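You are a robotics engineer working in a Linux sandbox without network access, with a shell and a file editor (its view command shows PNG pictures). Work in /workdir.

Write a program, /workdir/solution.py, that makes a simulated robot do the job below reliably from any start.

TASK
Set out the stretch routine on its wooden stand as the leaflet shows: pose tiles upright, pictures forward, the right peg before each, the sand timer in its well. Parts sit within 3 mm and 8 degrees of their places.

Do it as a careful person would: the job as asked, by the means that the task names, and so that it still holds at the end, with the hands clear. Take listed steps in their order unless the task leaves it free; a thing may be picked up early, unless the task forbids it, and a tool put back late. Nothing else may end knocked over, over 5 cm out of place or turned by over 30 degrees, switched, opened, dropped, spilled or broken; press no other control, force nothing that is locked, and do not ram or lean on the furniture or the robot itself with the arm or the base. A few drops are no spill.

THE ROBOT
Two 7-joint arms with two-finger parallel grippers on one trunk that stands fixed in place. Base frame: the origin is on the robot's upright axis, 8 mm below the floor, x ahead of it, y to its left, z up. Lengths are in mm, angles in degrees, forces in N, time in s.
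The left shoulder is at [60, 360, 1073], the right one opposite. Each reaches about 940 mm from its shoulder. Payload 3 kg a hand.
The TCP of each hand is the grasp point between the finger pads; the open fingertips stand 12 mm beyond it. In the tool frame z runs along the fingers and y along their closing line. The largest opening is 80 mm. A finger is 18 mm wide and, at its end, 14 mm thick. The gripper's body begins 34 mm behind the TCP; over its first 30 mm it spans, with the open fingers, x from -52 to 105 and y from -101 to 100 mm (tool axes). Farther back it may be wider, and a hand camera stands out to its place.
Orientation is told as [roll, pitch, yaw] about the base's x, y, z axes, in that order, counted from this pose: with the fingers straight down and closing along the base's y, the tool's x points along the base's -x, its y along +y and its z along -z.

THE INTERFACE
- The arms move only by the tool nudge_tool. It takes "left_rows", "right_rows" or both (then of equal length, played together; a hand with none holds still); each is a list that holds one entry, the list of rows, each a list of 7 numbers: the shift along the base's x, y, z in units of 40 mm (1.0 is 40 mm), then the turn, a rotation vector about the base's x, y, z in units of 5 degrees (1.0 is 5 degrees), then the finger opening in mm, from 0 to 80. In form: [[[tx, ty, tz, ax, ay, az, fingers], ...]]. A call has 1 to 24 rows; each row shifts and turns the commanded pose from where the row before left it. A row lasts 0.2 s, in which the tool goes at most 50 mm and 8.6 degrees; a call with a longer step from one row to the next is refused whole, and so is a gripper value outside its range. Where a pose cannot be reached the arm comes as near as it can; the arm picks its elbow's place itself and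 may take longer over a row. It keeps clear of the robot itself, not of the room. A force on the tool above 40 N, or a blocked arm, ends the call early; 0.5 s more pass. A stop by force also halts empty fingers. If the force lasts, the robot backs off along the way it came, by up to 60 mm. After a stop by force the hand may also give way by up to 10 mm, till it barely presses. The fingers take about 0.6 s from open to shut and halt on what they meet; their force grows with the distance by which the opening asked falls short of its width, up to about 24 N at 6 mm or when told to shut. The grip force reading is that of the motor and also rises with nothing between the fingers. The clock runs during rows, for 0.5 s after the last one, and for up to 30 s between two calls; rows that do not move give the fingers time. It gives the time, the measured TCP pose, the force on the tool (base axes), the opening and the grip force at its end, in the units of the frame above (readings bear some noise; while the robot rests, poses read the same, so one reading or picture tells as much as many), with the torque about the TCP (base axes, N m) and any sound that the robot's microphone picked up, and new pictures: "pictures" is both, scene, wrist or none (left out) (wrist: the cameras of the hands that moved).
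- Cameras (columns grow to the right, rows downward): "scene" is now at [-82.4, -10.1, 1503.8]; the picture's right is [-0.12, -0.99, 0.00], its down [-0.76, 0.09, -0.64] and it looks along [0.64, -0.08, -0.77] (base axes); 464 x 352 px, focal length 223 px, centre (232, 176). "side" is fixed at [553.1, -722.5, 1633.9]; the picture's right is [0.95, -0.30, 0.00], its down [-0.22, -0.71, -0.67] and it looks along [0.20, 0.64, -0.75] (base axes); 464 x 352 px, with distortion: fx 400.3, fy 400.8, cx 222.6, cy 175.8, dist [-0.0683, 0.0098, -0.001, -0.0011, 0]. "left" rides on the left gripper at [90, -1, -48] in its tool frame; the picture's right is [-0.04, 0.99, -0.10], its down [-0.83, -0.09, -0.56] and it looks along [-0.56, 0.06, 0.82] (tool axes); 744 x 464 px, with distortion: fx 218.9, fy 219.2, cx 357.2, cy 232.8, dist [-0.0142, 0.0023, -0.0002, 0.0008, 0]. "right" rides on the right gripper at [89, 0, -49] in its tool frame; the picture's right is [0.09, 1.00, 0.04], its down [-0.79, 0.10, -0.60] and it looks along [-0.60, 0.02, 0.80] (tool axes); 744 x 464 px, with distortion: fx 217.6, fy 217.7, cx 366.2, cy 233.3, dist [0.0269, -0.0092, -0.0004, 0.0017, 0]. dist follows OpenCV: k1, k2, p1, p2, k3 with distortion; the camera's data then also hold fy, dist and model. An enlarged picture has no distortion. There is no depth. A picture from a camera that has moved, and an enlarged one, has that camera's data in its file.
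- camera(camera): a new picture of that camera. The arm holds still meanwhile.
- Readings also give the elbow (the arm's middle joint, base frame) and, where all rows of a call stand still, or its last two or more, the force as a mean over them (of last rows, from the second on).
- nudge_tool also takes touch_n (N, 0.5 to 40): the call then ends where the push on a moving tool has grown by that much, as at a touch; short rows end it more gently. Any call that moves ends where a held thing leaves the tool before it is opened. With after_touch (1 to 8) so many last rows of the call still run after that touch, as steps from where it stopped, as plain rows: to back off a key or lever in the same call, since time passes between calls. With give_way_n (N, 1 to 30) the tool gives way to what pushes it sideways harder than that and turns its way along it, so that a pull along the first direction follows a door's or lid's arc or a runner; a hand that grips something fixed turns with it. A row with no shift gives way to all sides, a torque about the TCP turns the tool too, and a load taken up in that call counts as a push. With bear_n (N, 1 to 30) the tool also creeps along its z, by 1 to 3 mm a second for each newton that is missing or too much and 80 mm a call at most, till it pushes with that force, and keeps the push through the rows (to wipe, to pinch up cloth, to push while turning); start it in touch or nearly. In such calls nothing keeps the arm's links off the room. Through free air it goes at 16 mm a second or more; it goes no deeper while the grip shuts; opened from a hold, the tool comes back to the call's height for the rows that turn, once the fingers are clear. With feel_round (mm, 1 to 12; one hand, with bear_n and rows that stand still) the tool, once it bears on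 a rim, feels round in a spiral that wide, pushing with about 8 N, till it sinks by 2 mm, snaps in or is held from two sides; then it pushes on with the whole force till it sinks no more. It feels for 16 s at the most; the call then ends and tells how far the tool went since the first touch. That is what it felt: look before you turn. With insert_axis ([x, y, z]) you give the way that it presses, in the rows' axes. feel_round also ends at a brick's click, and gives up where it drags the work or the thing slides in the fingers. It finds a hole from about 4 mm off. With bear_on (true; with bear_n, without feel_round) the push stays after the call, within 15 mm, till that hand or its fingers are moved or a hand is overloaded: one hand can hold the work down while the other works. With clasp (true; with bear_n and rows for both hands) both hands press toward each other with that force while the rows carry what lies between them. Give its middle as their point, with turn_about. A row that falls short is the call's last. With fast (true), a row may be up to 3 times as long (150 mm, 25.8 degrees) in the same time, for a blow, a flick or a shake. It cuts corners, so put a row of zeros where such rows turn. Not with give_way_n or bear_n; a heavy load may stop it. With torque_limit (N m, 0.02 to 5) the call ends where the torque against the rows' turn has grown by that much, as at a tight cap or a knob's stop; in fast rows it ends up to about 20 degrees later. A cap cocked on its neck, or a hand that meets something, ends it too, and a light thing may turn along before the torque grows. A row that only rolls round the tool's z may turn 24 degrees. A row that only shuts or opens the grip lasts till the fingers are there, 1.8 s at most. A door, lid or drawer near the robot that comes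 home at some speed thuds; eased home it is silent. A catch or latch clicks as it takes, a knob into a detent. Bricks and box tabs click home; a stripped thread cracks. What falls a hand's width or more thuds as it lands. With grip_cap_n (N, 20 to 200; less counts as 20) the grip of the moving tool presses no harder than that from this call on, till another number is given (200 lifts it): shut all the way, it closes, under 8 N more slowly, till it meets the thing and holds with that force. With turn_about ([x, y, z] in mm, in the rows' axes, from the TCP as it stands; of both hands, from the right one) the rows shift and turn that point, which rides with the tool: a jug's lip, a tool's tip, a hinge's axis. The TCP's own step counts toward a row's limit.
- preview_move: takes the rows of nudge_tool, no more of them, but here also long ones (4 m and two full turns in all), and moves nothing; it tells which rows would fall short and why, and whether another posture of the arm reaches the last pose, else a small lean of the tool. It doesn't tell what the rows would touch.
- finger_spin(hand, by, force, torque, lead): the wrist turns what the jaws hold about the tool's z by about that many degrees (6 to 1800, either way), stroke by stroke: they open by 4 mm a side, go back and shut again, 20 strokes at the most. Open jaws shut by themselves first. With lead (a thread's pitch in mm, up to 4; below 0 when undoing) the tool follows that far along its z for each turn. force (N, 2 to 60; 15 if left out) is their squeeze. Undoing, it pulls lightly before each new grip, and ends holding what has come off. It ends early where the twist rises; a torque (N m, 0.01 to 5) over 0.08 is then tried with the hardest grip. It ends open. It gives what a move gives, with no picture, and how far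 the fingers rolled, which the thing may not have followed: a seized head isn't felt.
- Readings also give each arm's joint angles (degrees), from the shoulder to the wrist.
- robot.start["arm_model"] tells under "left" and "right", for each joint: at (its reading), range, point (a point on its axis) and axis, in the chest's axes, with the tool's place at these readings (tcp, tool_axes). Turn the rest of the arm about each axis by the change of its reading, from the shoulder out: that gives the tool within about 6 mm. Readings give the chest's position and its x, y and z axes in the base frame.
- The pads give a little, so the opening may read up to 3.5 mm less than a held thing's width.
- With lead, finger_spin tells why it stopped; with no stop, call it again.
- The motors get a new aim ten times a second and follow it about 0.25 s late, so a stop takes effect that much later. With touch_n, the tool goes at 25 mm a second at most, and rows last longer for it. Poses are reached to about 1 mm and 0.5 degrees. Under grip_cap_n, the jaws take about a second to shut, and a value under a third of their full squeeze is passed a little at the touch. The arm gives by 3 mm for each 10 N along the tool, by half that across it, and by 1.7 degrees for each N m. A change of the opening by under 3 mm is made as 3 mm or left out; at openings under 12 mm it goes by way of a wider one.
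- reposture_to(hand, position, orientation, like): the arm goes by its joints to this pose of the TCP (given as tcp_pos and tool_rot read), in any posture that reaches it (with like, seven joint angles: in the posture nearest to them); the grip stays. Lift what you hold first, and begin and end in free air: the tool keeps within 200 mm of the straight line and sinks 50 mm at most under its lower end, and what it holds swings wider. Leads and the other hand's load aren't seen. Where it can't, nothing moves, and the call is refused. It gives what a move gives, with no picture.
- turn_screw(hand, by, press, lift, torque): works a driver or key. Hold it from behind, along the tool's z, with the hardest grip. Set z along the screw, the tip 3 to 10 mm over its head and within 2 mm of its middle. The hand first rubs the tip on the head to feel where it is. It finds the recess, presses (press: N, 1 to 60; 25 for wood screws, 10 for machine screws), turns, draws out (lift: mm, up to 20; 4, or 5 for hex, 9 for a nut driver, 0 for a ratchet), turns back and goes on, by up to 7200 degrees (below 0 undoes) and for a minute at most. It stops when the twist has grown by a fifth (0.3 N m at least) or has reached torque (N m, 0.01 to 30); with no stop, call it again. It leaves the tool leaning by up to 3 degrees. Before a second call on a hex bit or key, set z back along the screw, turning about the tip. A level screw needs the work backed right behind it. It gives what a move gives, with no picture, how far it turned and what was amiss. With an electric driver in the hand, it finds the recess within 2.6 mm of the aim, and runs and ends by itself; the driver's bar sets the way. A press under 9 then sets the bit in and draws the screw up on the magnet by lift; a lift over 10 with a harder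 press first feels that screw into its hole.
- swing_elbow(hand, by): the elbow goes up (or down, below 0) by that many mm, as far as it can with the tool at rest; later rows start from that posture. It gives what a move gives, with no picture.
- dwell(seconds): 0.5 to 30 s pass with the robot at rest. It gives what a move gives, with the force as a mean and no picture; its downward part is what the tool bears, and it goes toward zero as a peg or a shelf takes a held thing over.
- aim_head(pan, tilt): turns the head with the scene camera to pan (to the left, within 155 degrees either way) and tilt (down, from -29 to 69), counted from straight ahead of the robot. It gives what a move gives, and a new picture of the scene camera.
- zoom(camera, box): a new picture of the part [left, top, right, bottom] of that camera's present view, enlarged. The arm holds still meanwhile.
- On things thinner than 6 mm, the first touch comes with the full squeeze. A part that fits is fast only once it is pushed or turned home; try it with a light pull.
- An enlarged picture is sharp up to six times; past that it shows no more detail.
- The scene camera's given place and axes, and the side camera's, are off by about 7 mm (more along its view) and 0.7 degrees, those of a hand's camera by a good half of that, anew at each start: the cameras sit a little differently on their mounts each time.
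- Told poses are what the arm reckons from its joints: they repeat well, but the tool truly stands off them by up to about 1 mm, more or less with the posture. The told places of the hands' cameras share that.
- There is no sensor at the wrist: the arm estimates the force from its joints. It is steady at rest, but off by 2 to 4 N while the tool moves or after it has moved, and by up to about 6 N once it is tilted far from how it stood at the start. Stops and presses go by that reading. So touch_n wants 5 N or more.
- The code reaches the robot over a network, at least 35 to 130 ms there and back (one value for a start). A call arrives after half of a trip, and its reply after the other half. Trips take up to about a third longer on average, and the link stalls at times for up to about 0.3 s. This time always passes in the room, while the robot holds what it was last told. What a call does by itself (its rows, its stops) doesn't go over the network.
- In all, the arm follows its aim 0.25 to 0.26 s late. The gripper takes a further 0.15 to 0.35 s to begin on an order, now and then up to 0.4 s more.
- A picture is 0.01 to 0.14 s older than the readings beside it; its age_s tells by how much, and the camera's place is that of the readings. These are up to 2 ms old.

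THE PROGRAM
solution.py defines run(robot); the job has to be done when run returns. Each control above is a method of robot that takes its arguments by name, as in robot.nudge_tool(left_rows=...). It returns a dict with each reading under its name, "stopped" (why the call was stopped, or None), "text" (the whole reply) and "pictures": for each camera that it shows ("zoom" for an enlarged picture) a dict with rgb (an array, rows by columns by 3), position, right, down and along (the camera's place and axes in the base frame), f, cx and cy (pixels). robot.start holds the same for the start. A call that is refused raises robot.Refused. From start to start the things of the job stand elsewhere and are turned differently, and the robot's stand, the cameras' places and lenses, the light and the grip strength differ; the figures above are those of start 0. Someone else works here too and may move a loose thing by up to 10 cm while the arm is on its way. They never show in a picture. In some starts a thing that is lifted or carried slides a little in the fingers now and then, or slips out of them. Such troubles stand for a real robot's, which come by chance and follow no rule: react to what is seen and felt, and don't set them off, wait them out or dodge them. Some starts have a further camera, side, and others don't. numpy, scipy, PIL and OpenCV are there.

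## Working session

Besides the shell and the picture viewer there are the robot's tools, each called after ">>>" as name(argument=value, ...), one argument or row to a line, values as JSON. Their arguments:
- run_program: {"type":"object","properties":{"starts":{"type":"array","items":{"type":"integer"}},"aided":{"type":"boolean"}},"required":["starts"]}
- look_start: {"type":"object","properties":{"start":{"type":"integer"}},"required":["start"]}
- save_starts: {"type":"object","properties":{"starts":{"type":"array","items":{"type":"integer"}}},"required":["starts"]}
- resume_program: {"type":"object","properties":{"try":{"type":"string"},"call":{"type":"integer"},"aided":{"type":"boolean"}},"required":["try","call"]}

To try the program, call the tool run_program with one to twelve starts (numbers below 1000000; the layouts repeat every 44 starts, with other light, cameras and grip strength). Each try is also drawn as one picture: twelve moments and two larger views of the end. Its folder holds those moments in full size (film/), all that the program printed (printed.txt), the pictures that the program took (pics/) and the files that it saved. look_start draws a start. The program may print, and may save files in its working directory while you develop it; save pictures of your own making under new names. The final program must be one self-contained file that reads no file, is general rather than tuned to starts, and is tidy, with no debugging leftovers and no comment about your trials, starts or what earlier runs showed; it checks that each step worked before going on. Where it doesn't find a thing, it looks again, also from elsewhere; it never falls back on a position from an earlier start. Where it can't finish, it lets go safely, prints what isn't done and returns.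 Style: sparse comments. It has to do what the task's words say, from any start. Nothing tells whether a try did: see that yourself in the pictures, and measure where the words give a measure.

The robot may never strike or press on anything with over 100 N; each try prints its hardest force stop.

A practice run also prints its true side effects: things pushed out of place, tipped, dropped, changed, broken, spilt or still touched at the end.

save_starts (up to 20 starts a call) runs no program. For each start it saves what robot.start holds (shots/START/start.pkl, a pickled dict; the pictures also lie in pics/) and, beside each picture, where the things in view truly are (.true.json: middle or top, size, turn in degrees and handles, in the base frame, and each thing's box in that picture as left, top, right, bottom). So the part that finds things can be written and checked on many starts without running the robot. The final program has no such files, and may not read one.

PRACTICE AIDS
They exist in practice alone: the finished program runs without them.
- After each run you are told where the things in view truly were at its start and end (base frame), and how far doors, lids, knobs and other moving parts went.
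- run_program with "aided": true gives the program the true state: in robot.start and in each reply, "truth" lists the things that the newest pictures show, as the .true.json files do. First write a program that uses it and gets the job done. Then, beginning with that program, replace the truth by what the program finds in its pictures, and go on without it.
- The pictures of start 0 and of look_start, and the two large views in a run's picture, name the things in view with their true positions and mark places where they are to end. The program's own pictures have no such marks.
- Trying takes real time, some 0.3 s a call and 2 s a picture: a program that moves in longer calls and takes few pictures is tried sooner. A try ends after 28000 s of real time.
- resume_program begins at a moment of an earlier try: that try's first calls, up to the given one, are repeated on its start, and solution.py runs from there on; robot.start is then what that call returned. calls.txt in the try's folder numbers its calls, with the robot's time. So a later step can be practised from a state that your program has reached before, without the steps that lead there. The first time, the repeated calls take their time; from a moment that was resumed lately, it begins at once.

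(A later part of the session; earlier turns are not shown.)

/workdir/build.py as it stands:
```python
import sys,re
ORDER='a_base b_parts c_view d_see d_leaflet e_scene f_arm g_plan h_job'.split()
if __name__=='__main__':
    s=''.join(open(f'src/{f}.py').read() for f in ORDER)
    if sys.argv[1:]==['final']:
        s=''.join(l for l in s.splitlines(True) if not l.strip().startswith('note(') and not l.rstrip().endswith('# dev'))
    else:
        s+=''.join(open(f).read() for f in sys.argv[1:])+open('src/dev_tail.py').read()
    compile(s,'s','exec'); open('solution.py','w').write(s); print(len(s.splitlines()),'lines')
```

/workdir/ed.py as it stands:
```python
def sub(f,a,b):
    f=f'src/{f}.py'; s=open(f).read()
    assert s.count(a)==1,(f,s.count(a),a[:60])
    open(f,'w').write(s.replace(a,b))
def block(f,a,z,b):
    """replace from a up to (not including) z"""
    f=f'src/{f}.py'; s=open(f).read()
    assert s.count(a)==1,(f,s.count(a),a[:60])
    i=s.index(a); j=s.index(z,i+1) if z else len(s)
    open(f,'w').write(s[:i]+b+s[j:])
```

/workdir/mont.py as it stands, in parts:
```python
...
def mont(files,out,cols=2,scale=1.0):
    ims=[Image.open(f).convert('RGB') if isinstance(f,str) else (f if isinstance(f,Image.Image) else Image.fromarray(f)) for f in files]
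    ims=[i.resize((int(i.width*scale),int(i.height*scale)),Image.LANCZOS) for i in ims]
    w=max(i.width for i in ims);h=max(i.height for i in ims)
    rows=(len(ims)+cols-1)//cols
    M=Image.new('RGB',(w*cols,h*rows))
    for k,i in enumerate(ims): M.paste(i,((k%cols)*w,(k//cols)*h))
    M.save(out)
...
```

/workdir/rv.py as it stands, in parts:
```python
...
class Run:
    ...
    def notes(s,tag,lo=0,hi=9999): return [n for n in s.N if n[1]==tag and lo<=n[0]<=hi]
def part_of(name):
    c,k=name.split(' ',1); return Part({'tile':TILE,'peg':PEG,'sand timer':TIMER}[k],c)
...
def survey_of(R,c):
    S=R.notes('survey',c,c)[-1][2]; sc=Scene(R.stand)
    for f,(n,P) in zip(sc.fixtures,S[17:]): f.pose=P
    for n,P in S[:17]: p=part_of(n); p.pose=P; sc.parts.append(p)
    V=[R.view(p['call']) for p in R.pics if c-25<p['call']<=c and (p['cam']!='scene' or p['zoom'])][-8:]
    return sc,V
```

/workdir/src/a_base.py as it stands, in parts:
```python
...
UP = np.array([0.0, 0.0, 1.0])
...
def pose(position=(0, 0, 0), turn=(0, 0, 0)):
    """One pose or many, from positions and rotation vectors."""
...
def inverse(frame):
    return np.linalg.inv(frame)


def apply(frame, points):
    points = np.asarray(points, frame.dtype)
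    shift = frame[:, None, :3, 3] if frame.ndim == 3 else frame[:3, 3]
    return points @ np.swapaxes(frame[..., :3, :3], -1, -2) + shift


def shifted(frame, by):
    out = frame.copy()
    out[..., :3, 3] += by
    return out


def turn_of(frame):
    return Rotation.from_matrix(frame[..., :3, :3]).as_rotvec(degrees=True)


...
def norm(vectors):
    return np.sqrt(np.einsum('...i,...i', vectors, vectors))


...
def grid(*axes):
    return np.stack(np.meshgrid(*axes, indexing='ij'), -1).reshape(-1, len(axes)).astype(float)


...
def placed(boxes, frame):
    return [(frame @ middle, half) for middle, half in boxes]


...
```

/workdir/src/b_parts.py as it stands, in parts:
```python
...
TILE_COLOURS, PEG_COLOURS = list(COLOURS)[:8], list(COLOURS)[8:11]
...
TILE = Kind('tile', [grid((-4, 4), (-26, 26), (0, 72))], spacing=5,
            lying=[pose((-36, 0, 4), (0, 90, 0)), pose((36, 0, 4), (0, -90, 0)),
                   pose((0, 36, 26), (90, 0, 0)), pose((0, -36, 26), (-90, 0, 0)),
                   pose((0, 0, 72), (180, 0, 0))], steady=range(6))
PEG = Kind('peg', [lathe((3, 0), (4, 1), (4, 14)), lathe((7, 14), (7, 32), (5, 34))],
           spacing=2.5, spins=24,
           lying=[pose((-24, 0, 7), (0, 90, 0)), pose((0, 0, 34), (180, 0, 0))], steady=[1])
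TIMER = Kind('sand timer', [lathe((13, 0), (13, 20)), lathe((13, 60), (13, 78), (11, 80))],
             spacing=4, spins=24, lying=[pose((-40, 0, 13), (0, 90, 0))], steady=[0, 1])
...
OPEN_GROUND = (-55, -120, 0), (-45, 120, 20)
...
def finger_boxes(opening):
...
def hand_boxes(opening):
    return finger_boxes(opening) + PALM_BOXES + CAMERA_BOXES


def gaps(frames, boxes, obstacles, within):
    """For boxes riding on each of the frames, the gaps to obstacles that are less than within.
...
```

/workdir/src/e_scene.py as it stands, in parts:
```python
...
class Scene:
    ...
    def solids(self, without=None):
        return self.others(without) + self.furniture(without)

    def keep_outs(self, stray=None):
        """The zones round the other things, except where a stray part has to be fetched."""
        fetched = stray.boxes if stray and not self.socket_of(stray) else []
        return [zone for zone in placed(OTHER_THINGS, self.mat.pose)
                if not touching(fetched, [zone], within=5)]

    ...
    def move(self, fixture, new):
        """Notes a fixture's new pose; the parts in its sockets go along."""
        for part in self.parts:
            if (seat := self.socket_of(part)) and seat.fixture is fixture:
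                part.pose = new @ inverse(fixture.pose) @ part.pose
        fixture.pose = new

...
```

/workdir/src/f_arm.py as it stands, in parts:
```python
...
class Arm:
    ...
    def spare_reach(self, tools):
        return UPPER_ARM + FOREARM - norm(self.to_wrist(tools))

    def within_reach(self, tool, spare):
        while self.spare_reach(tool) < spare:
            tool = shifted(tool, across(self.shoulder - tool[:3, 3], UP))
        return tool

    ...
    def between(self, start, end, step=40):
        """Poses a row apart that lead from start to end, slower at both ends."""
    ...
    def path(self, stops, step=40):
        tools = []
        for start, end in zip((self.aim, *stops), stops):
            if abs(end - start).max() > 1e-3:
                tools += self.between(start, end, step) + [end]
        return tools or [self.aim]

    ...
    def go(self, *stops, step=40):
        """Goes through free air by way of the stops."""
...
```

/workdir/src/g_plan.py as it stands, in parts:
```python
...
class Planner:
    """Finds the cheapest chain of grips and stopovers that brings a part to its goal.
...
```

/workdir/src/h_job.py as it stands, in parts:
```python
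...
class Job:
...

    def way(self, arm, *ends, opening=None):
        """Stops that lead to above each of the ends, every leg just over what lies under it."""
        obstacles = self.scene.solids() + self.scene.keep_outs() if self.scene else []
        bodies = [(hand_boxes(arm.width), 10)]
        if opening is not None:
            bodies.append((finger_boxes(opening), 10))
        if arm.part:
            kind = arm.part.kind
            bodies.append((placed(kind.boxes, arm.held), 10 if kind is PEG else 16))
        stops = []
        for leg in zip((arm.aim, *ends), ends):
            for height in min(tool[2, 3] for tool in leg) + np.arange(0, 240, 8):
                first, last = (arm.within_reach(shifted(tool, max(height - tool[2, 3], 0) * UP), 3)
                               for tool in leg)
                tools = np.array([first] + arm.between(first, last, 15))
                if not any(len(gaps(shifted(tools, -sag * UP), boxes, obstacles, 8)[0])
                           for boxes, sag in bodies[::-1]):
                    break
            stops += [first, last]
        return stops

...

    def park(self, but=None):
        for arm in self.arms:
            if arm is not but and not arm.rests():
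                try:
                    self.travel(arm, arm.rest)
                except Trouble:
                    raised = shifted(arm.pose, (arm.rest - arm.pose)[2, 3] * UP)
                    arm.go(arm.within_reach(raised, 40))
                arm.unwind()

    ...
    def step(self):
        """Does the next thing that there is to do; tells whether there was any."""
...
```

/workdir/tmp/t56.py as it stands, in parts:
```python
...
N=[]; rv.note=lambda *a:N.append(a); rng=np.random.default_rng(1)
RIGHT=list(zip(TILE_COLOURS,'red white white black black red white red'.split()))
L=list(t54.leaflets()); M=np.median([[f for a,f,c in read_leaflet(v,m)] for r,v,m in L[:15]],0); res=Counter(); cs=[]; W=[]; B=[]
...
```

View /workdir/tmp/a.png

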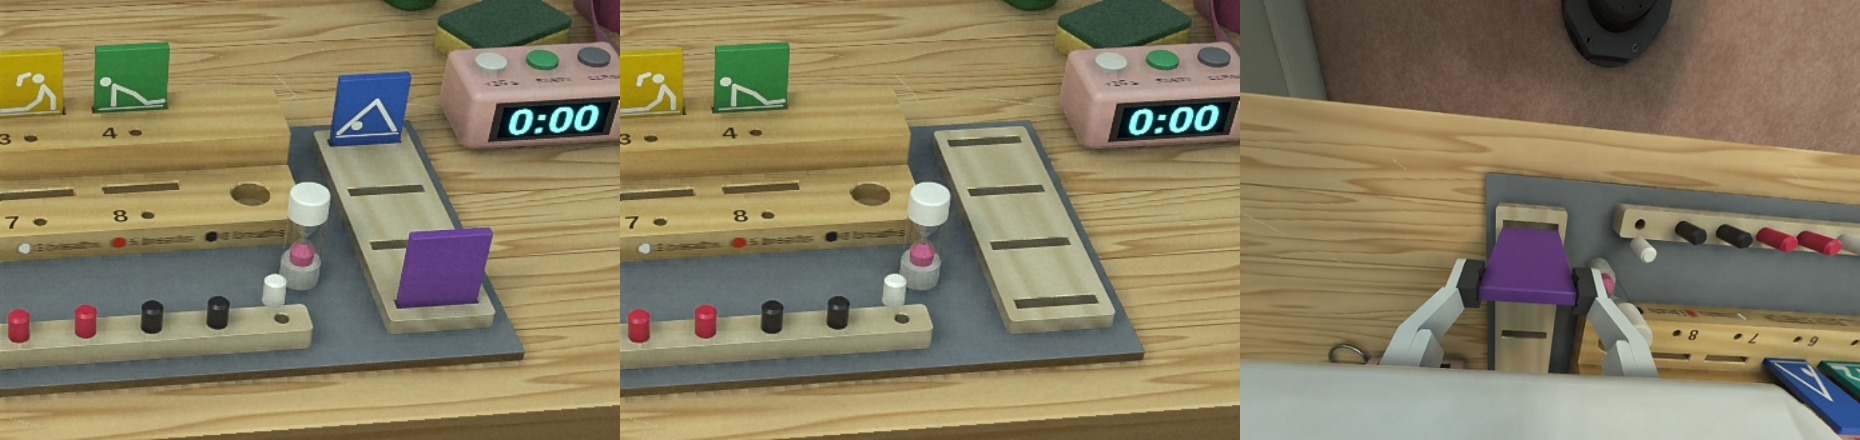

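```bash
cd /workdir && cat > tmp/t58.py <<'EOF'
import sys,os; sys.path.insert(0,'.')
from rv import *
rows=[]; timers=[]
for run in sorted(os.listdir('runs')):
    if run[:3] not in sys.argv[1:]: continue
    R=Run(run); K=inverse(R.stand)
    S=R.notes('survey')[0][2]; timers.append((K@S[8][1])[:3,3].round().astype(int).tolist()[:2] if S[8][1] is not None else None)
    for i,n in enumerate(R.N):
        if n[1]=='hold' and R.N[i-1][1]=='reference':
            c=n[0]+1; P=(K@n[3]); foot=apply(P,part_of(n[2]).kind.corners)[:,2].min(); path=[]; sl=None
            while R.log[c][0]=='nudge_tool':
                kw=R.log[c][1]; r=np.array(kw.get('left_rows',kw.get('right_rows'))[0]); st=R.log[c][2].get('stopped') or ''
                if 'left the tool' in st: sl=len(path)+int(st.split('row ')[1].split()[0]) if 'row' in st else len(path)+len(r)
                path+=list(r[:,:3]*40); c+=1
                if st: break
            if not path: continue
            p=np.cumsum(path,0)@K[:3,:3].T+(*P[:2,3],foot)
            rows.append((run,n[0],n[2],p,sl))
print(timers)
for kind in ('tile','peg','timer'):
    h=np.array([r[3][:,2].max() for r in rows if kind in r[2]]); e=np.array([r[3][:6,2].max() for r in rows if kind in r[2]])
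    print(kind,len(h),'max',np.histogram(h,[0,40,60,80,100,120,300])[0],'early',np.histogram(e,[0,40,60,80,100,120,300])[0])
for r in rows:
    if r[4]: print(r[:3],'row',r[4],'of',len(r[3]),'from',r[3][0].round(),'at',r[3][max(r[4]-3,0)].round())
EOF
python tmp/t58.py 015 018 019
```

```text
[[-56, -167], [-70, -171], [-66, -163], [-64, -162], [-64, -148], [-70, -129], [-38, -141], [-69, -179], [-62, -180], [-50, -150], [-77, -189], [-48, -172], [-71, -161], [-41, -171], [-50, -150], [-50, -150], [-63, -202], [-77, -171], [-50, -144], [-68, -197], [-77, -171], [-62, -181], [-50, -150], [-77, -189], [-48, -172], [-71, -161], [-41, -171], [-50, -150], [-50, -150], [-63, -202], [-77, -171], [-68, -197]]
tile 392 max [  8 100  68  54 156   6] early [ 62 143  28  11 147   1]
peg 287 max [  0 116  23  86  62   0] early [194  52  18  18   5   0]
timer 34 max [ 1 33  0  0  0  0] early [15 19  0  0  0  0]
('015_start12', 339, 'purple tile') row 5 of 24 from [  31. -252.   36.] at [  31. -252.   92.]
('015_start3', 130, 'yellow tile') row 24 of 24 from [-93. 251.  28.] at [-45.  -3.  69.]
('015_start3', 266, 'purple tile') row 40 of 48 from [-31. 252.  28.] at [-47.  17.  47.]
('015_start3', 588, 'white sand timer') row 18 of 24 from [ -70. -129.   27.] at [ -45. -120.   30.]
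('015_start6', 169, 'green tile') row 52 of 53 from [-29. 252.  27.] at [-5. -2. 47.]
('015_start6', 288, 'blue tile') row 8 of 24 from [ 34. 252.  30.] at [ 11. 213.  55.]
('015_start6', 528, 'black peg') row 35 of 45 from [-84. 130.  25.] at [-88. 115.  61.]
('018_start22', 198, 'teal tile') row 4 of 24 from [  30. -252.   19.] at [  30. -252.   40.]
('018_start22', 397, 'black peg') row 16 of 24 from [-105.  147.   29.] at [-53.  73.  52.]
('018_start24', 63, 'orange tile') row 21 of 24 from [ -93. -253.   37.] at [-47.  15. 104.]
('018_start24', 214, 'pink tile') row 9 of 24 from [39. -4. 35.] at [-33.  -4.  56.]
('018_start28', 223, 'grey tile') row 19 of 24 from [  93. -253.   37.] at [ -45. -118.   32.]
('018_start31', 131, 'yellow tile') row 5 of 24 from [  93. -252.   35.] at [  93. -252.   92.]
('018_start31', 495, 'red peg') row 17 of 24 from [-128.  137.   25.] at [-47.  82.  20.]
('018_start31', 530, 'red peg') row 7 of 9 from [-55. 117.  28.] at [-47. 110.  46.]
('019_start64', 61, 'pink tile') row 7 of 24 from [ -29. -252.   37.] at [ -29. -252.  105.]
('019_start64', 92, 'pink tile') row 20 of 24 from [ -30. -252.   36.] at [-45. -35.  39.]
('019_start67', 200, 'teal tile') row 23 of 24 from [ 38. -77.  36.] at [-45. 120.  33.]
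('019_start67', 278, 'purple tile') row 9 of 24 from [ -93. -253.   38.] at [ -79. -204.  111.]
('019_start68', 913, 'pink tile') row 37 of 48 from [-93. 253.  31.] at [-61. 122.  49.]
('019_start68', 1309, 'grey tile') row 39 of 39 from [ -28. -252.   37.] at [ -18. -239.  132.]
('019_start68', 1359, 'grey tile') row 14 of 24 from [ -91. -357.   20.] at [ -55. -120.   40.]
('019_start68', 1478, 'pink tile') row 27 of 28 from [101. 146.  65.] at [-59. 204.  39.]
```

```bash
cd /workdir && cat tmp/t_step.py; cat tmp/x_drop.py; ls tmp/*.py | tr '\n' ' ' | head -c 1500
```

```text
import sys; sys.path.insert(0,'.'); sys.path.insert(0,'tmp')
import t_plan
from t_plan import *
src(vars(t_plan),'h_job'); Job=t_plan.Job
class Mock(Job):
    def take(s,m): return True
    def put(s,m):
        c,seat,spin=s.planner.put(m,m.held,m.onward)
        assert np.isfinite(c)
        goal=list(s.goals).index(seat)%8+1 if seat in s.goals and s.goals[seat]==m.part.colour else seat.fixture.kind.name[:3]+str(seat.rest)
        s.out.append(f"{m.part.colour[:3]}{m.part.kind.name[0].upper()}{m.arm.name[0]}{angle(m.tool[:3,2],-UP):.0f}>{goal}:{m.cost:.1f}"); m.part.pose=seat.pose@spin
    def survey(s,retry): pass
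    def slide_stand(s,h,by):
        ends=shifted(s.holder(h).pose@GRIPS[TILE].poses,by*s.scene.stand.pose[:3,0])
        m=s.planner.best_grip(s.holder(h),np.array([a.strain(ends) for a in s.arms]))
        s.out.append(f'SLIDE{by:.0f}:{m.cost:.1f}'); s.scene.move(s.scene.stand,s.scene.stand.pose@pose((by,0,0)))
def mock(st):
    sc,arms=setup(st); j=Mock(arms[0].robot); j.arms=arms; j.scene=sc; j.planner=Planner(sc,arms,j.mishaps); j.out=[]
    j.goals={**dict(zip(sc.sockets[TILE],TILE_COLOURS)),**dict(zip(sc.sockets[PEG],'rwwbbrwr')),sc.sockets[TIMER][0]:'white'}
    return j
def finish(j):
    n=0
    while n<60 and j.step(): n+=1
    return n
if __name__=='__main__':
  for st in map(int,sys.argv[1:]):
    j=mock(st); t0=time.time(); n=finish(j)
    print(st,round(time.time()-t0),n,*j.out,'OPEN' if j.open_goals() else '',flush=True)


_line_up = Job.line_up
def line_up(self, arm, seat, spin):
    if not hasattr(self, 'dice'):
        self.dice, self.drops = np.random.default_rng(int(abs(self.robot.start['left_tcp_pos'][0]) * 10)), 0
    if self.dice.random() < (0.25 if arm.part.kind is not PEG else 0.15) and self.drops < 4:
        self.drops += 1
        tool = seat.pose @ spin @ inverse(arm.held)
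        path = arm.path(self.low_way(arm, shifted(tool, (seat.depth + 20) * UP)))
        dist = norm(np.array(path)[:, :3, 3] - arm.taken[:3, 3])
        k = max(1, min(np.argmax(dist >= min(self.dice.uniform(35, 130), dist.max())) - 1, len(path) - 2))
        arm.play(path[:k])
        note('dropping', str(arm.part))
        opening, part, arm.part = arm.opening, arm.part, None
        arm.opening = min(opening + 16, 80)
        arm.play(path[k:k + 3])
        arm.opening, arm.part = opening, part
        arm.play([arm.aim] * 2)
    return _line_up(self, arm, seat, spin)
Job.line_up = line_up
tmp/collect.py tmp/drops.py tmp/drops2.py tmp/e1.py tmp/e2.py tmp/e3.py tmp/e4.py tmp/e5.py tmp/e50.py tmp/e51.py tmp/e6.py tmp/t1.py tmp/t10.py tmp/t11.py tmp/t12.py tmp/t13.py tmp/t14.py tmp/t15.py tmp/t2.py tmp/t20.py tmp/t21.py tmp/t22.py tmp/t23.py tmp/t24.py tmp/t25.py tmp/t26.py tmp/t27.py tmp/t28.py tmp/t29.py tmp/t3.py tmp/t30.py tmp/t31.py tmp/t32.py tmp/t33.py tmp/t34.py tmp/t4.py tmp/t40.py tmp/t41.py tmp/t42.py tmp/t43.py tmp/t44.py tmp/t45.py tmp/t46.py tmp/t47.py tmp/t48.py tmp/t49.py tmp/t5.py tmp/t51.py tmp/t52.py tmp/t53.py tmp/t54.py tmp/t55.py tmp/t56.py tmp/t57.py tmp/t58.py tmp/t6.py tmp/t7.py tmp/t8.py tmp/t9.py tmp/t_box.py tmp/t_cal.py tmp/t_clut.py tmp/t_col.py tmp/t_dbg.py tmp/t_dbg2.py tmp/t_far.py tmp/t_find.py tmp/t_j.py tmp/t_leaf.py tmp/t_plan.py tmp/t_reach.py tmp/t_rec.py tmp/t_rec2.py tmp/t_step.py tmp/t_tim.py tmp/x_drop.py 
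```

```bash
cd /workdir && cat > tmp/e52.py <<'EOF'
import sys; sys.path.insert(0,'.')
from ed import *
block('h_job',"    def way(self, arm","    def park(",'''    def too_near(self, arm, tools, opening=None):
        """Which of the poses bring the hand or its load too near to something."""
        obstacles = self.scene.solids() + self.scene.keep_outs() if self.scene else []
        bodies = [(hand_boxes(arm.width), 10)]
        if opening is not None:
            bodies.append((finger_boxes(opening), 10))
        if arm.part:
            kind = arm.part.kind
            bodies.append((placed(kind.boxes, arm.held), 10 if kind is PEG else 16))
        near = np.zeros(tools.size // 16, bool)
        for boxes, sag in bodies:
            near[gaps(shifted(tools.reshape(-1, 4, 4), -sag * UP), boxes, obstacles, 8)[0]] = True
        return near.reshape(tools.shape[:-2])

    def way(self, arm, *ends, opening=None):
        """Stops that lead to above each of the ends, every leg just over what lies under it."""
        stops = []
        for leg in zip((arm.aim, *ends), ends):
            for height in min(tool[2, 3] for tool in leg) + np.arange(0, 240, 8):
                first, last = (arm.within_reach(shifted(tool, max(height - tool[2, 3], 0) * UP), 3)
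                               for tool in leg)
                tools = np.array([first] + arm.between(first, last, 15))
                if not self.too_near(arm, tools, opening).any():
                    break
            stops += [first, last]
        return stops

    def travel(self, arm, end):
        arm.go(*self.way(arm, end), end)

    def way_out(self, arm, tool, turning):
        """Two stops that take a load to the open ground before the stand, to be turned there.

        They keep it low and away from the table's edge, and go round tall things if that pays.
        """
        mat, kind = self.scene.mat.pose, arm.part.kind
        start = apply(inverse(mat) @ tool @ arm.held, kind.heart)
        ends = (start.clip(*OPEN_GROUND) + grid([0], (0, -40, 40, -80, 80), [0])).clip(*OPEN_GROUND)
        ends = (np.unique(ends, axis=0) - start) * (1, 1, 0)
        routes = np.array([(0 * end, share * end + (x, 0, 0), end) for end in ends
                           for share in (0, 0.5, 1) for x in range(-100, 121, 20)])
        legs = np.linspace(routes[:, :2], routes[:, 1:], len(turning), axis=2)
        legs = np.concatenate([legs, routes[:, 2:, None].repeat(len(turning), 2)], 1)
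        tools = pose(legs @ mat[:3, :3].T) @ np.array(np.broadcast_arrays(tool, tool, turning))
        rises, blocked = np.zeros(legs.shape[:2]), np.ones(legs.shape[:2], bool)
        while blocked.any():
            raised = shifted(tools[blocked], rises[blocked, None, None] * UP)
            blocked[blocked] = self.too_near(arm, raised).any(1)
            rises += 12 * blocked
        heights = rises + apply(inverse(mat) @ tool @ arm.held, kind.corners)[:, 2].min()
        lengths = norm(legs[:, :, -1] - legs[:, :, 0])
        lengths[:, 2] = 3 * norm(turn_of(inverse(turning[0]) @ turning[-1]))
        exposure = 1 + (OPEN_GROUND[0][0] - start[0] - legs[..., 0]).clip(0).mean(2) / 20
        risks = (lengths + rises + 80 * (lengths > 0)) * (0.2 + (heights / 80) ** 2) * exposure
        beyond = (10 - arm.spare_reach(tools[:, 1, 0])).clip(0)
        return tools[np.argmin(risks.sum(1) + 100 * beyond), 1, [0, -1]]

    def low_way(self, arm, end):
        """A way for a load, by the open ground unless it is short."""
        if norm((end - arm.aim)[:2, 3]) < 80 and norm(turn_of(inverse(end) @ arm.aim)) < 20:
            return self.way(arm, end)
        turns = np.array(arm.between(arm.aim, end))
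        turns = turn_of(turns[np.linspace(0, len(turns) - 1, 9).astype(int)])
        out, back = (self.way_out(arm, tool, pose(tool[:3, 3], turns)) for tool in (arm.aim, end))
        return self.way(arm, *out, *back[::-1], end)

''')
EOF
python tmp/e52.py; cat tmp/t_plan.py | head -30; cat > tmp/t59.py <<'EOF'
import sys,time; sys.path.insert(0,'.'); sys.path.insert(0,'tmp')
from rv import *
def old_way(self, arm, end):
    mat, tools = self.scene.mat.pose, np.array([arm.aim, end])
    if norm((end - arm.aim)[:2, 3]) < 80 and norm(turn_of(inverse(end) @ arm.aim)) < 20: return self.way(arm, end)
    hearts = apply(inverse(mat) @ tools @ arm.held, [arm.part.kind.heart])[:, 0]
    return self.way(arm, *shifted(tools, (hearts.clip(*OPEN_GROUND) - hearts) @ mat[:3, :3].T), end)
class Mock(Job):
    def take(s,m): return True
    def put(s,m):
        c,seat,spin=s.planner.put(m,m.held,m.onward); a=m.arm; a.part=m.part; m.part.pose=None; a.held=m.held; a.width=m.width; a.aim=shifted(m.tool,22*UP)
        end=shifted(seat.pose@spin@inverse(m.held),(seat.depth+20)*UP); o=[]
        for f in (old_way,Job.low_way):
            t=time.time(); P=inverse(s.scene.mat.pose)@np.array([a.aim]+a.path(f(s,a,end)))@a.held; C=apply(P,m.part.kind.corners)
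            o.append(np.c_[C.mean(1)[:,:2],C[...,2].min(1)])
        s.out.append((str(m.part),*o,time.time()-t)); a.part=None; m.part.pose=seat.pose@spin
    def survey(s,retry): pass
    def slide_stand(s,h,by): s.scene.move(s.scene.stand,s.scene.stand.pose@pose((by,0,0)))
def mock(run):
    R=Run(run); sc,V=survey_of(R,R.notes('survey')[0][0])
    class Rb: start=R.log[0][2]
    j=Mock(Rb); j.scene=sc; j.planner=Planner(sc,j.arms,j.mishaps); j.out=[]
    j.goals={**dict(zip(sc.sockets[TILE],TILE_COLOURS)),**dict(zip(sc.sockets[PEG],'red white white black black red white red'.split())),sc.sockets[TIMER][0]:'white'}
    return j
def risk(p): return np.sum((.2+(p[:,2]/80)**2)*(1+(-55-p[:,0]).clip(0)/20))
if __name__=='__main__':
  ims=[]
  for run in sys.argv[1:]:
    j=mock(run); K=inverse(j.scene.mat.pose); B=j.scene.solids()
    while j.step(): pass
    for kind in('tile','peg'):
        O=[o for o in j.out if kind in o[0]]
        print(run,kind,len(O),'rows',[sum(len(o[k]) for o in O) for k in(1,2)],'risk',[round(sum(risk(o[k]) for o in O)) for k in(1,2)],'high',[sum((o[k][:,2]>90).sum() for o in O) for k in(1,2)],'t %.1f'%np.mean([o[3] for o in O]))
    for k in(1,2):
        im=np.full((320,640,3),255,np.uint8); X=lambda p:np.int32(np.c_[320-p[:,1],150-p[:,0]])
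        for m,h in B: cv2.polylines(im,[cv2.convexHull(X(apply(K@m,grid((-1,1),(-1,1),(-1,1))*h)))],True,(150,150,150))
        for o in j.out:
            if 'tile' in o[0]:
                q=X(o[k])
                for a,b,h in zip(q,q[1:],o[k][1:,2]): cv2.line(im,tuple(a),tuple(b),(255,0,0) if h>90 else (230,150,0) if h>60 else (0,160,0),1,cv2.LINE_AA)
        ims.append(im)
  mont(ims,'tmp/a.png',2)
EOF
OMP_NUM_THREADS=1 python tmp/t59.py 019_start67 019_start64 019_start72
```

```text
import sys; sys.path.insert(0,'.')
from data import *
from truth import things
import time
src(globals(),'a_base','b_parts','c_view','d_see','d_leaflet','e_scene','f_arm','g_plan')
def note(*a): pass
inv={v:k for k,v in NAMES.items()}
TIM={0:(-53.8,-162.9),1:(-57,-167.5),2:(-37.5,-139.5),3:(-70.5,-129.5),4:(-59,-184),5:(-37.5,-140.6),6:(-70,-179),7:(-68,-155),8:(-38,-169),9:(-38,-170)}
class R: pass
def setup(s):
    r=R(); r.start=pickle.load(open(f'shots/{s}/start.pkl','rb')); T=things(s)
    arms=[Arm(r,n) for n in ('left','right')]
    q,z,*_=kit_from_truth(T); S=level(*q[:2],z,np.degrees(q[2])); sc=Scene(S)
    for t in T:
        if 'tile' in t['name']: sc.parts.append(Part(TILE,inv[t['name'][:-10]],level(*t['centre'],t['yaw']+90)@pose((0,0,-36))))
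        elif 'peg' in t['name']:
            c=t['centre']
            if t['tilt']<5: P=level(*c)@pose((0,0,-17))
            elif t['tilt']<95: P=level(*c[:2],z+7,yaw_of(S)+10)@pose(turn=(0,90,0))@pose((0,0,-17))
            else: P=level(*c[:2],z+7,180)@pose(turn=(0,105,0))@pose((0,0,-17))
            sc.parts.append(Part(PEG,'',P))
    for p,c in zip([p for p in sc.parts if p.kind is PEG],np.random.default_rng(s).permutation(list('rwwbbrwr'))): p.colour=c
    sc.parts.append(Part(TIMER,'white',S@pose((*TIM[s%10],0))))
    return sc,arms
if __name__=='__main__':
  for s in map(int,sys.argv[2:]):
    sc,arms=setup(s); pl=Planner(sc,arms); t0=time.time()
    tiles=list(zip(sc.sockets[TILE],TILE_COLOURS,range(1,9))); pegs=list(zip(sc.sockets[PEG],'rwwbbrwr',range(1,9))); tim=[(sc.sockets[TIMER][0],'white',0)]
    goals=eval(sys.argv[1]); done=set(); out=[]
    while goals:
019_start67 tile 10 rows [400, 443] risk [381, 280] high [np.int64(62), np.int64(11)] t 0.5
019_start67 peg 8 rows [217, 225] risk [186, 218] high [np.int64(32), np.int64(30)] t 0.4
019_start64 tile 8 rows [247, 274] risk [236, 199] high [np.int64(41), np.int64(17)] t 0.4
019_start64 peg 8 rows [235, 266] risk [227, 250] high [np.int64(33), np.int64(30)] t 0.5
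019_start72 tile 8 rows [332, 353] risk [258, 234] high [np.int64(30), np.int64(0)] t 0.4
019_start72 peg 8 rows [208, 222] risk [193, 222] high [np.int64(32), np.int64(30)] t 0.4
```

View /workdir/tmp/a.png

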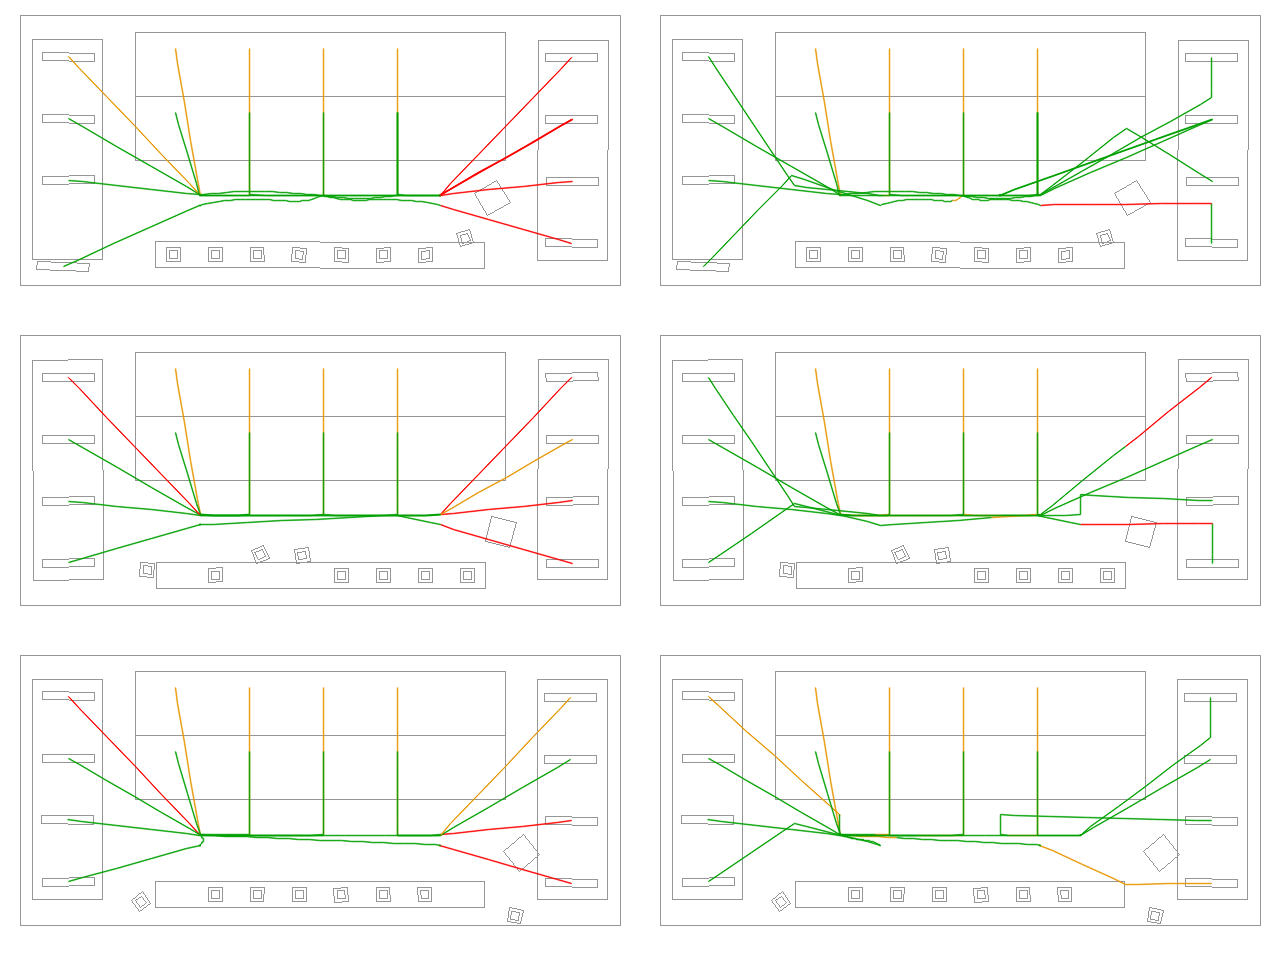

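```bash
cd /workdir && cat > tmp/e53.py <<'EOF'
import sys; sys.path.insert(0,'.')
from ed import *
block('h_job',"    def way_out(self","    def park(",'''    def fall_risks(self, arm, legs):
        """For each row of poses, how bad it is for a load: long, high or near the table's edge."""
        rises, blocked = np.zeros(legs.shape[:-3]), np.ones(legs.shape[:-3], bool)
        while blocked.any():
            raised = shifted(legs[blocked], rises[blocked, None, None] * UP)
            blocked[blocked] = self.too_near(arm, raised).any(1)
            rises += 12 * blocked
        feet = (inverse(self.scene.mat.pose) @ legs @ arm.held)[..., :3, 3]
        exposure = 1 + (OPEN_GROUND[0][0] - feet[..., 0]).clip(0).mean(-1) / 20
        steps = np.diff(legs[..., :3, :], axis=-3)
        lengths = np.sum(norm(steps[..., 3]) + 170 * norm(steps[..., 0]), -1)
        lengths += (rises + 140) * (lengths > 1)
        return lengths * exposure * (0.2 + ((feet[..., 0, 2] + rises) / 80) ** 2)

    def way_out(self, arm, tool, turns):
        """Stops that take a load to the open ground before the stand, where it is to be turned.

        They lead round tall things where that is safer than to pass over them.
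        """
        mat = self.scene.mat.pose
        start = apply(inverse(mat) @ tool @ arm.held, arm.part.kind.heart)
        ends = (start.clip(*OPEN_GROUND) + grid([0], range(-80, 81, 40), [0])).clip(*OPEN_GROUND)
        routes = np.array([[(0, 0, 0), (lane, first * y, 0), (lane, last * y, 0), (x, y, 0), (x, y, 0)]
                           for x, y, _ in np.unique(ends, axis=0) - start
                           for lane in range(-100, 121, 20)
                           for first, last in ((0, 0), (0, 1), (0.5, 0.5), (0.5, 1), (1, 1))])
        shifts = np.linspace(routes[:, :-1], routes[:, 1:], len(turns), axis=2) @ mat[:3, :3].T
        legs = pose(shifts) @ np.broadcast_arrays(tool, tool, tool, pose(tool[:3, 3], turns))
        stops = legs[:, :3, -1]
        beyond = (10 - arm.spare_reach(stops)).clip(0)
        return stops[np.argmin(self.fall_risks(arm, legs).sum(1) + 20 * beyond.max(1))]

    def low_way(self, arm, end):
        """A way for a load, by the open ground unless it is short."""
        if norm((end - arm.aim)[:2, 3]) < 80 and norm(turn_of(inverse(end) @ arm.aim)) < 20:
            return self.way(arm, end)
        turns = turn_of(np.array(arm.between(arm.aim, end)))
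        turns = turns[np.linspace(0, len(turns) - 1, 9).astype(int)]
        out, back = (self.way_out(arm, tool, turns) for tool in (arm.aim, end))
        return self.way(arm, *out, *back[::-1], end)

''')
EOF
python tmp/e53.py; OMP_NUM_THREADS=1 python tmp/t59.py 019_start67 019_start64 019_start69 | sed 's/np.int64//g'
```

```text
019_start67 tile 10 rows [400, 457] risk [381, 296] high [(62), (11)] t 1.3
019_start67 peg 8 rows [217, 225] risk [186, 218] high [(32), (30)] t 1.1
019_start64 tile 8 rows [247, 281] risk [236, 184] high [(41), (0)] t 1.3
019_start64 peg 8 rows [235, 262] risk [227, 251] high [(33), (30)] t 1.2
019_start69 tile 14 rows [571, 613] risk [570, 375] high [(143), (7)] t 1.1
019_start69 peg 8 rows [215, 224] risk [177, 213] high [(32), (30)] t 1.2
```

View /workdir/tmp/a.png

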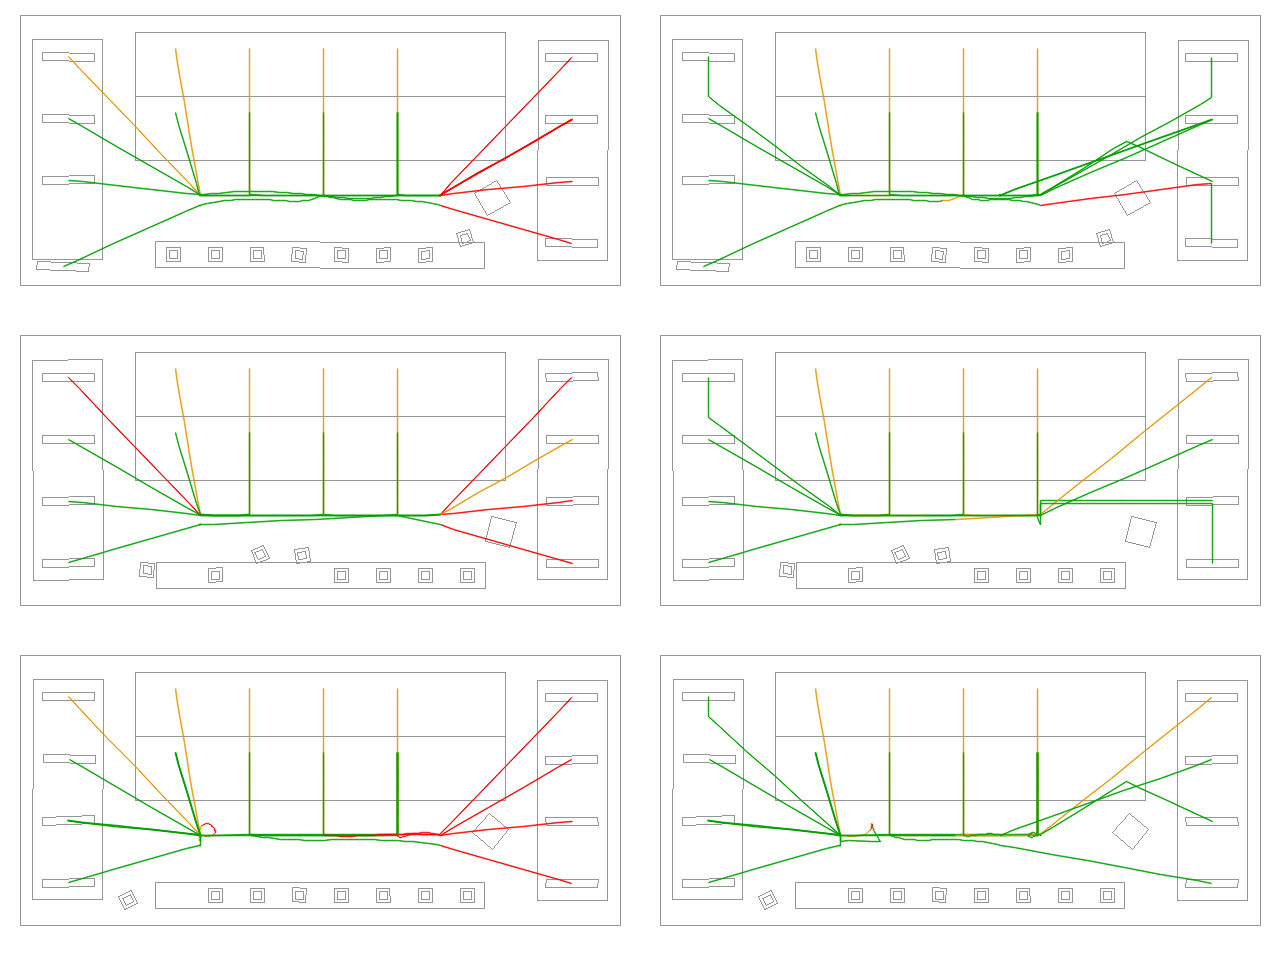

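```bash
cd /workdir && cat > tmp/e54.py <<'EOF'
import sys; sys.path.insert(0,'.')
from ed import *
sub('h_job',"""        stops = legs[:, :3, -1]
        beyond = (10 - arm.spare_reach(stops)).clip(0)
        return stops[np.argmin(self.fall_risks(arm, legs).sum(1) + 20 * beyond.max(1))]
""","""        beyond = (10 - arm.spare_reach(legs[:, 1:, 0])).clip(0)
        best = legs[np.argmin(self.fall_risks(arm, legs).sum(1) + 20 * beyond.max(1))]
        return [leg[-1] for leg in best if norm((leg[-1] - leg[0])[:3, 3]) > 1]
""")
sub('h_job',"""        routes = np.array([[(0, 0, 0), (lane, first * y, 0), (lane, last * y, 0), (x, y, 0), (x, y, 0)]
""","""        routes = np.array([[(0, 0), (lane, first * y), (lane, last * y), (x, y), (x, y)]
""")
sub('h_job',"len(turns), axis=2) @ mat[:3, :3].T","len(turns), axis=2) @ mat[:3, :2].T")
EOF
python tmp/e54.py; sed -i "s/if 'tile' in o\[0\]:/if 'peg' in o[0]:/" tmp/t59.py; OMP_NUM_THREADS=1 python tmp/t59.py 019_start67 019_start64 019_start69 | sed 's/np.int64//g'
```

```text
019_start67 tile 10 rows [400, 440] risk [381, 284] high [(62), (11)] t 1.3
019_start67 peg 8 rows [217, 213] risk [186, 203] high [(32), (27)] t 1.1
019_start64 tile 8 rows [247, 269] risk [236, 178] high [(41), (0)] t 1.2
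019_start64 peg 8 rows [235, 246] risk [227, 231] high [(33), (27)] t 1.1
019_start69 tile 14 rows [571, 598] risk [570, 364] high [(143), (7)] t 1.2
019_start69 peg 8 rows [215, 212] risk [177, 199] high [(32), (27)] t 1.2
```

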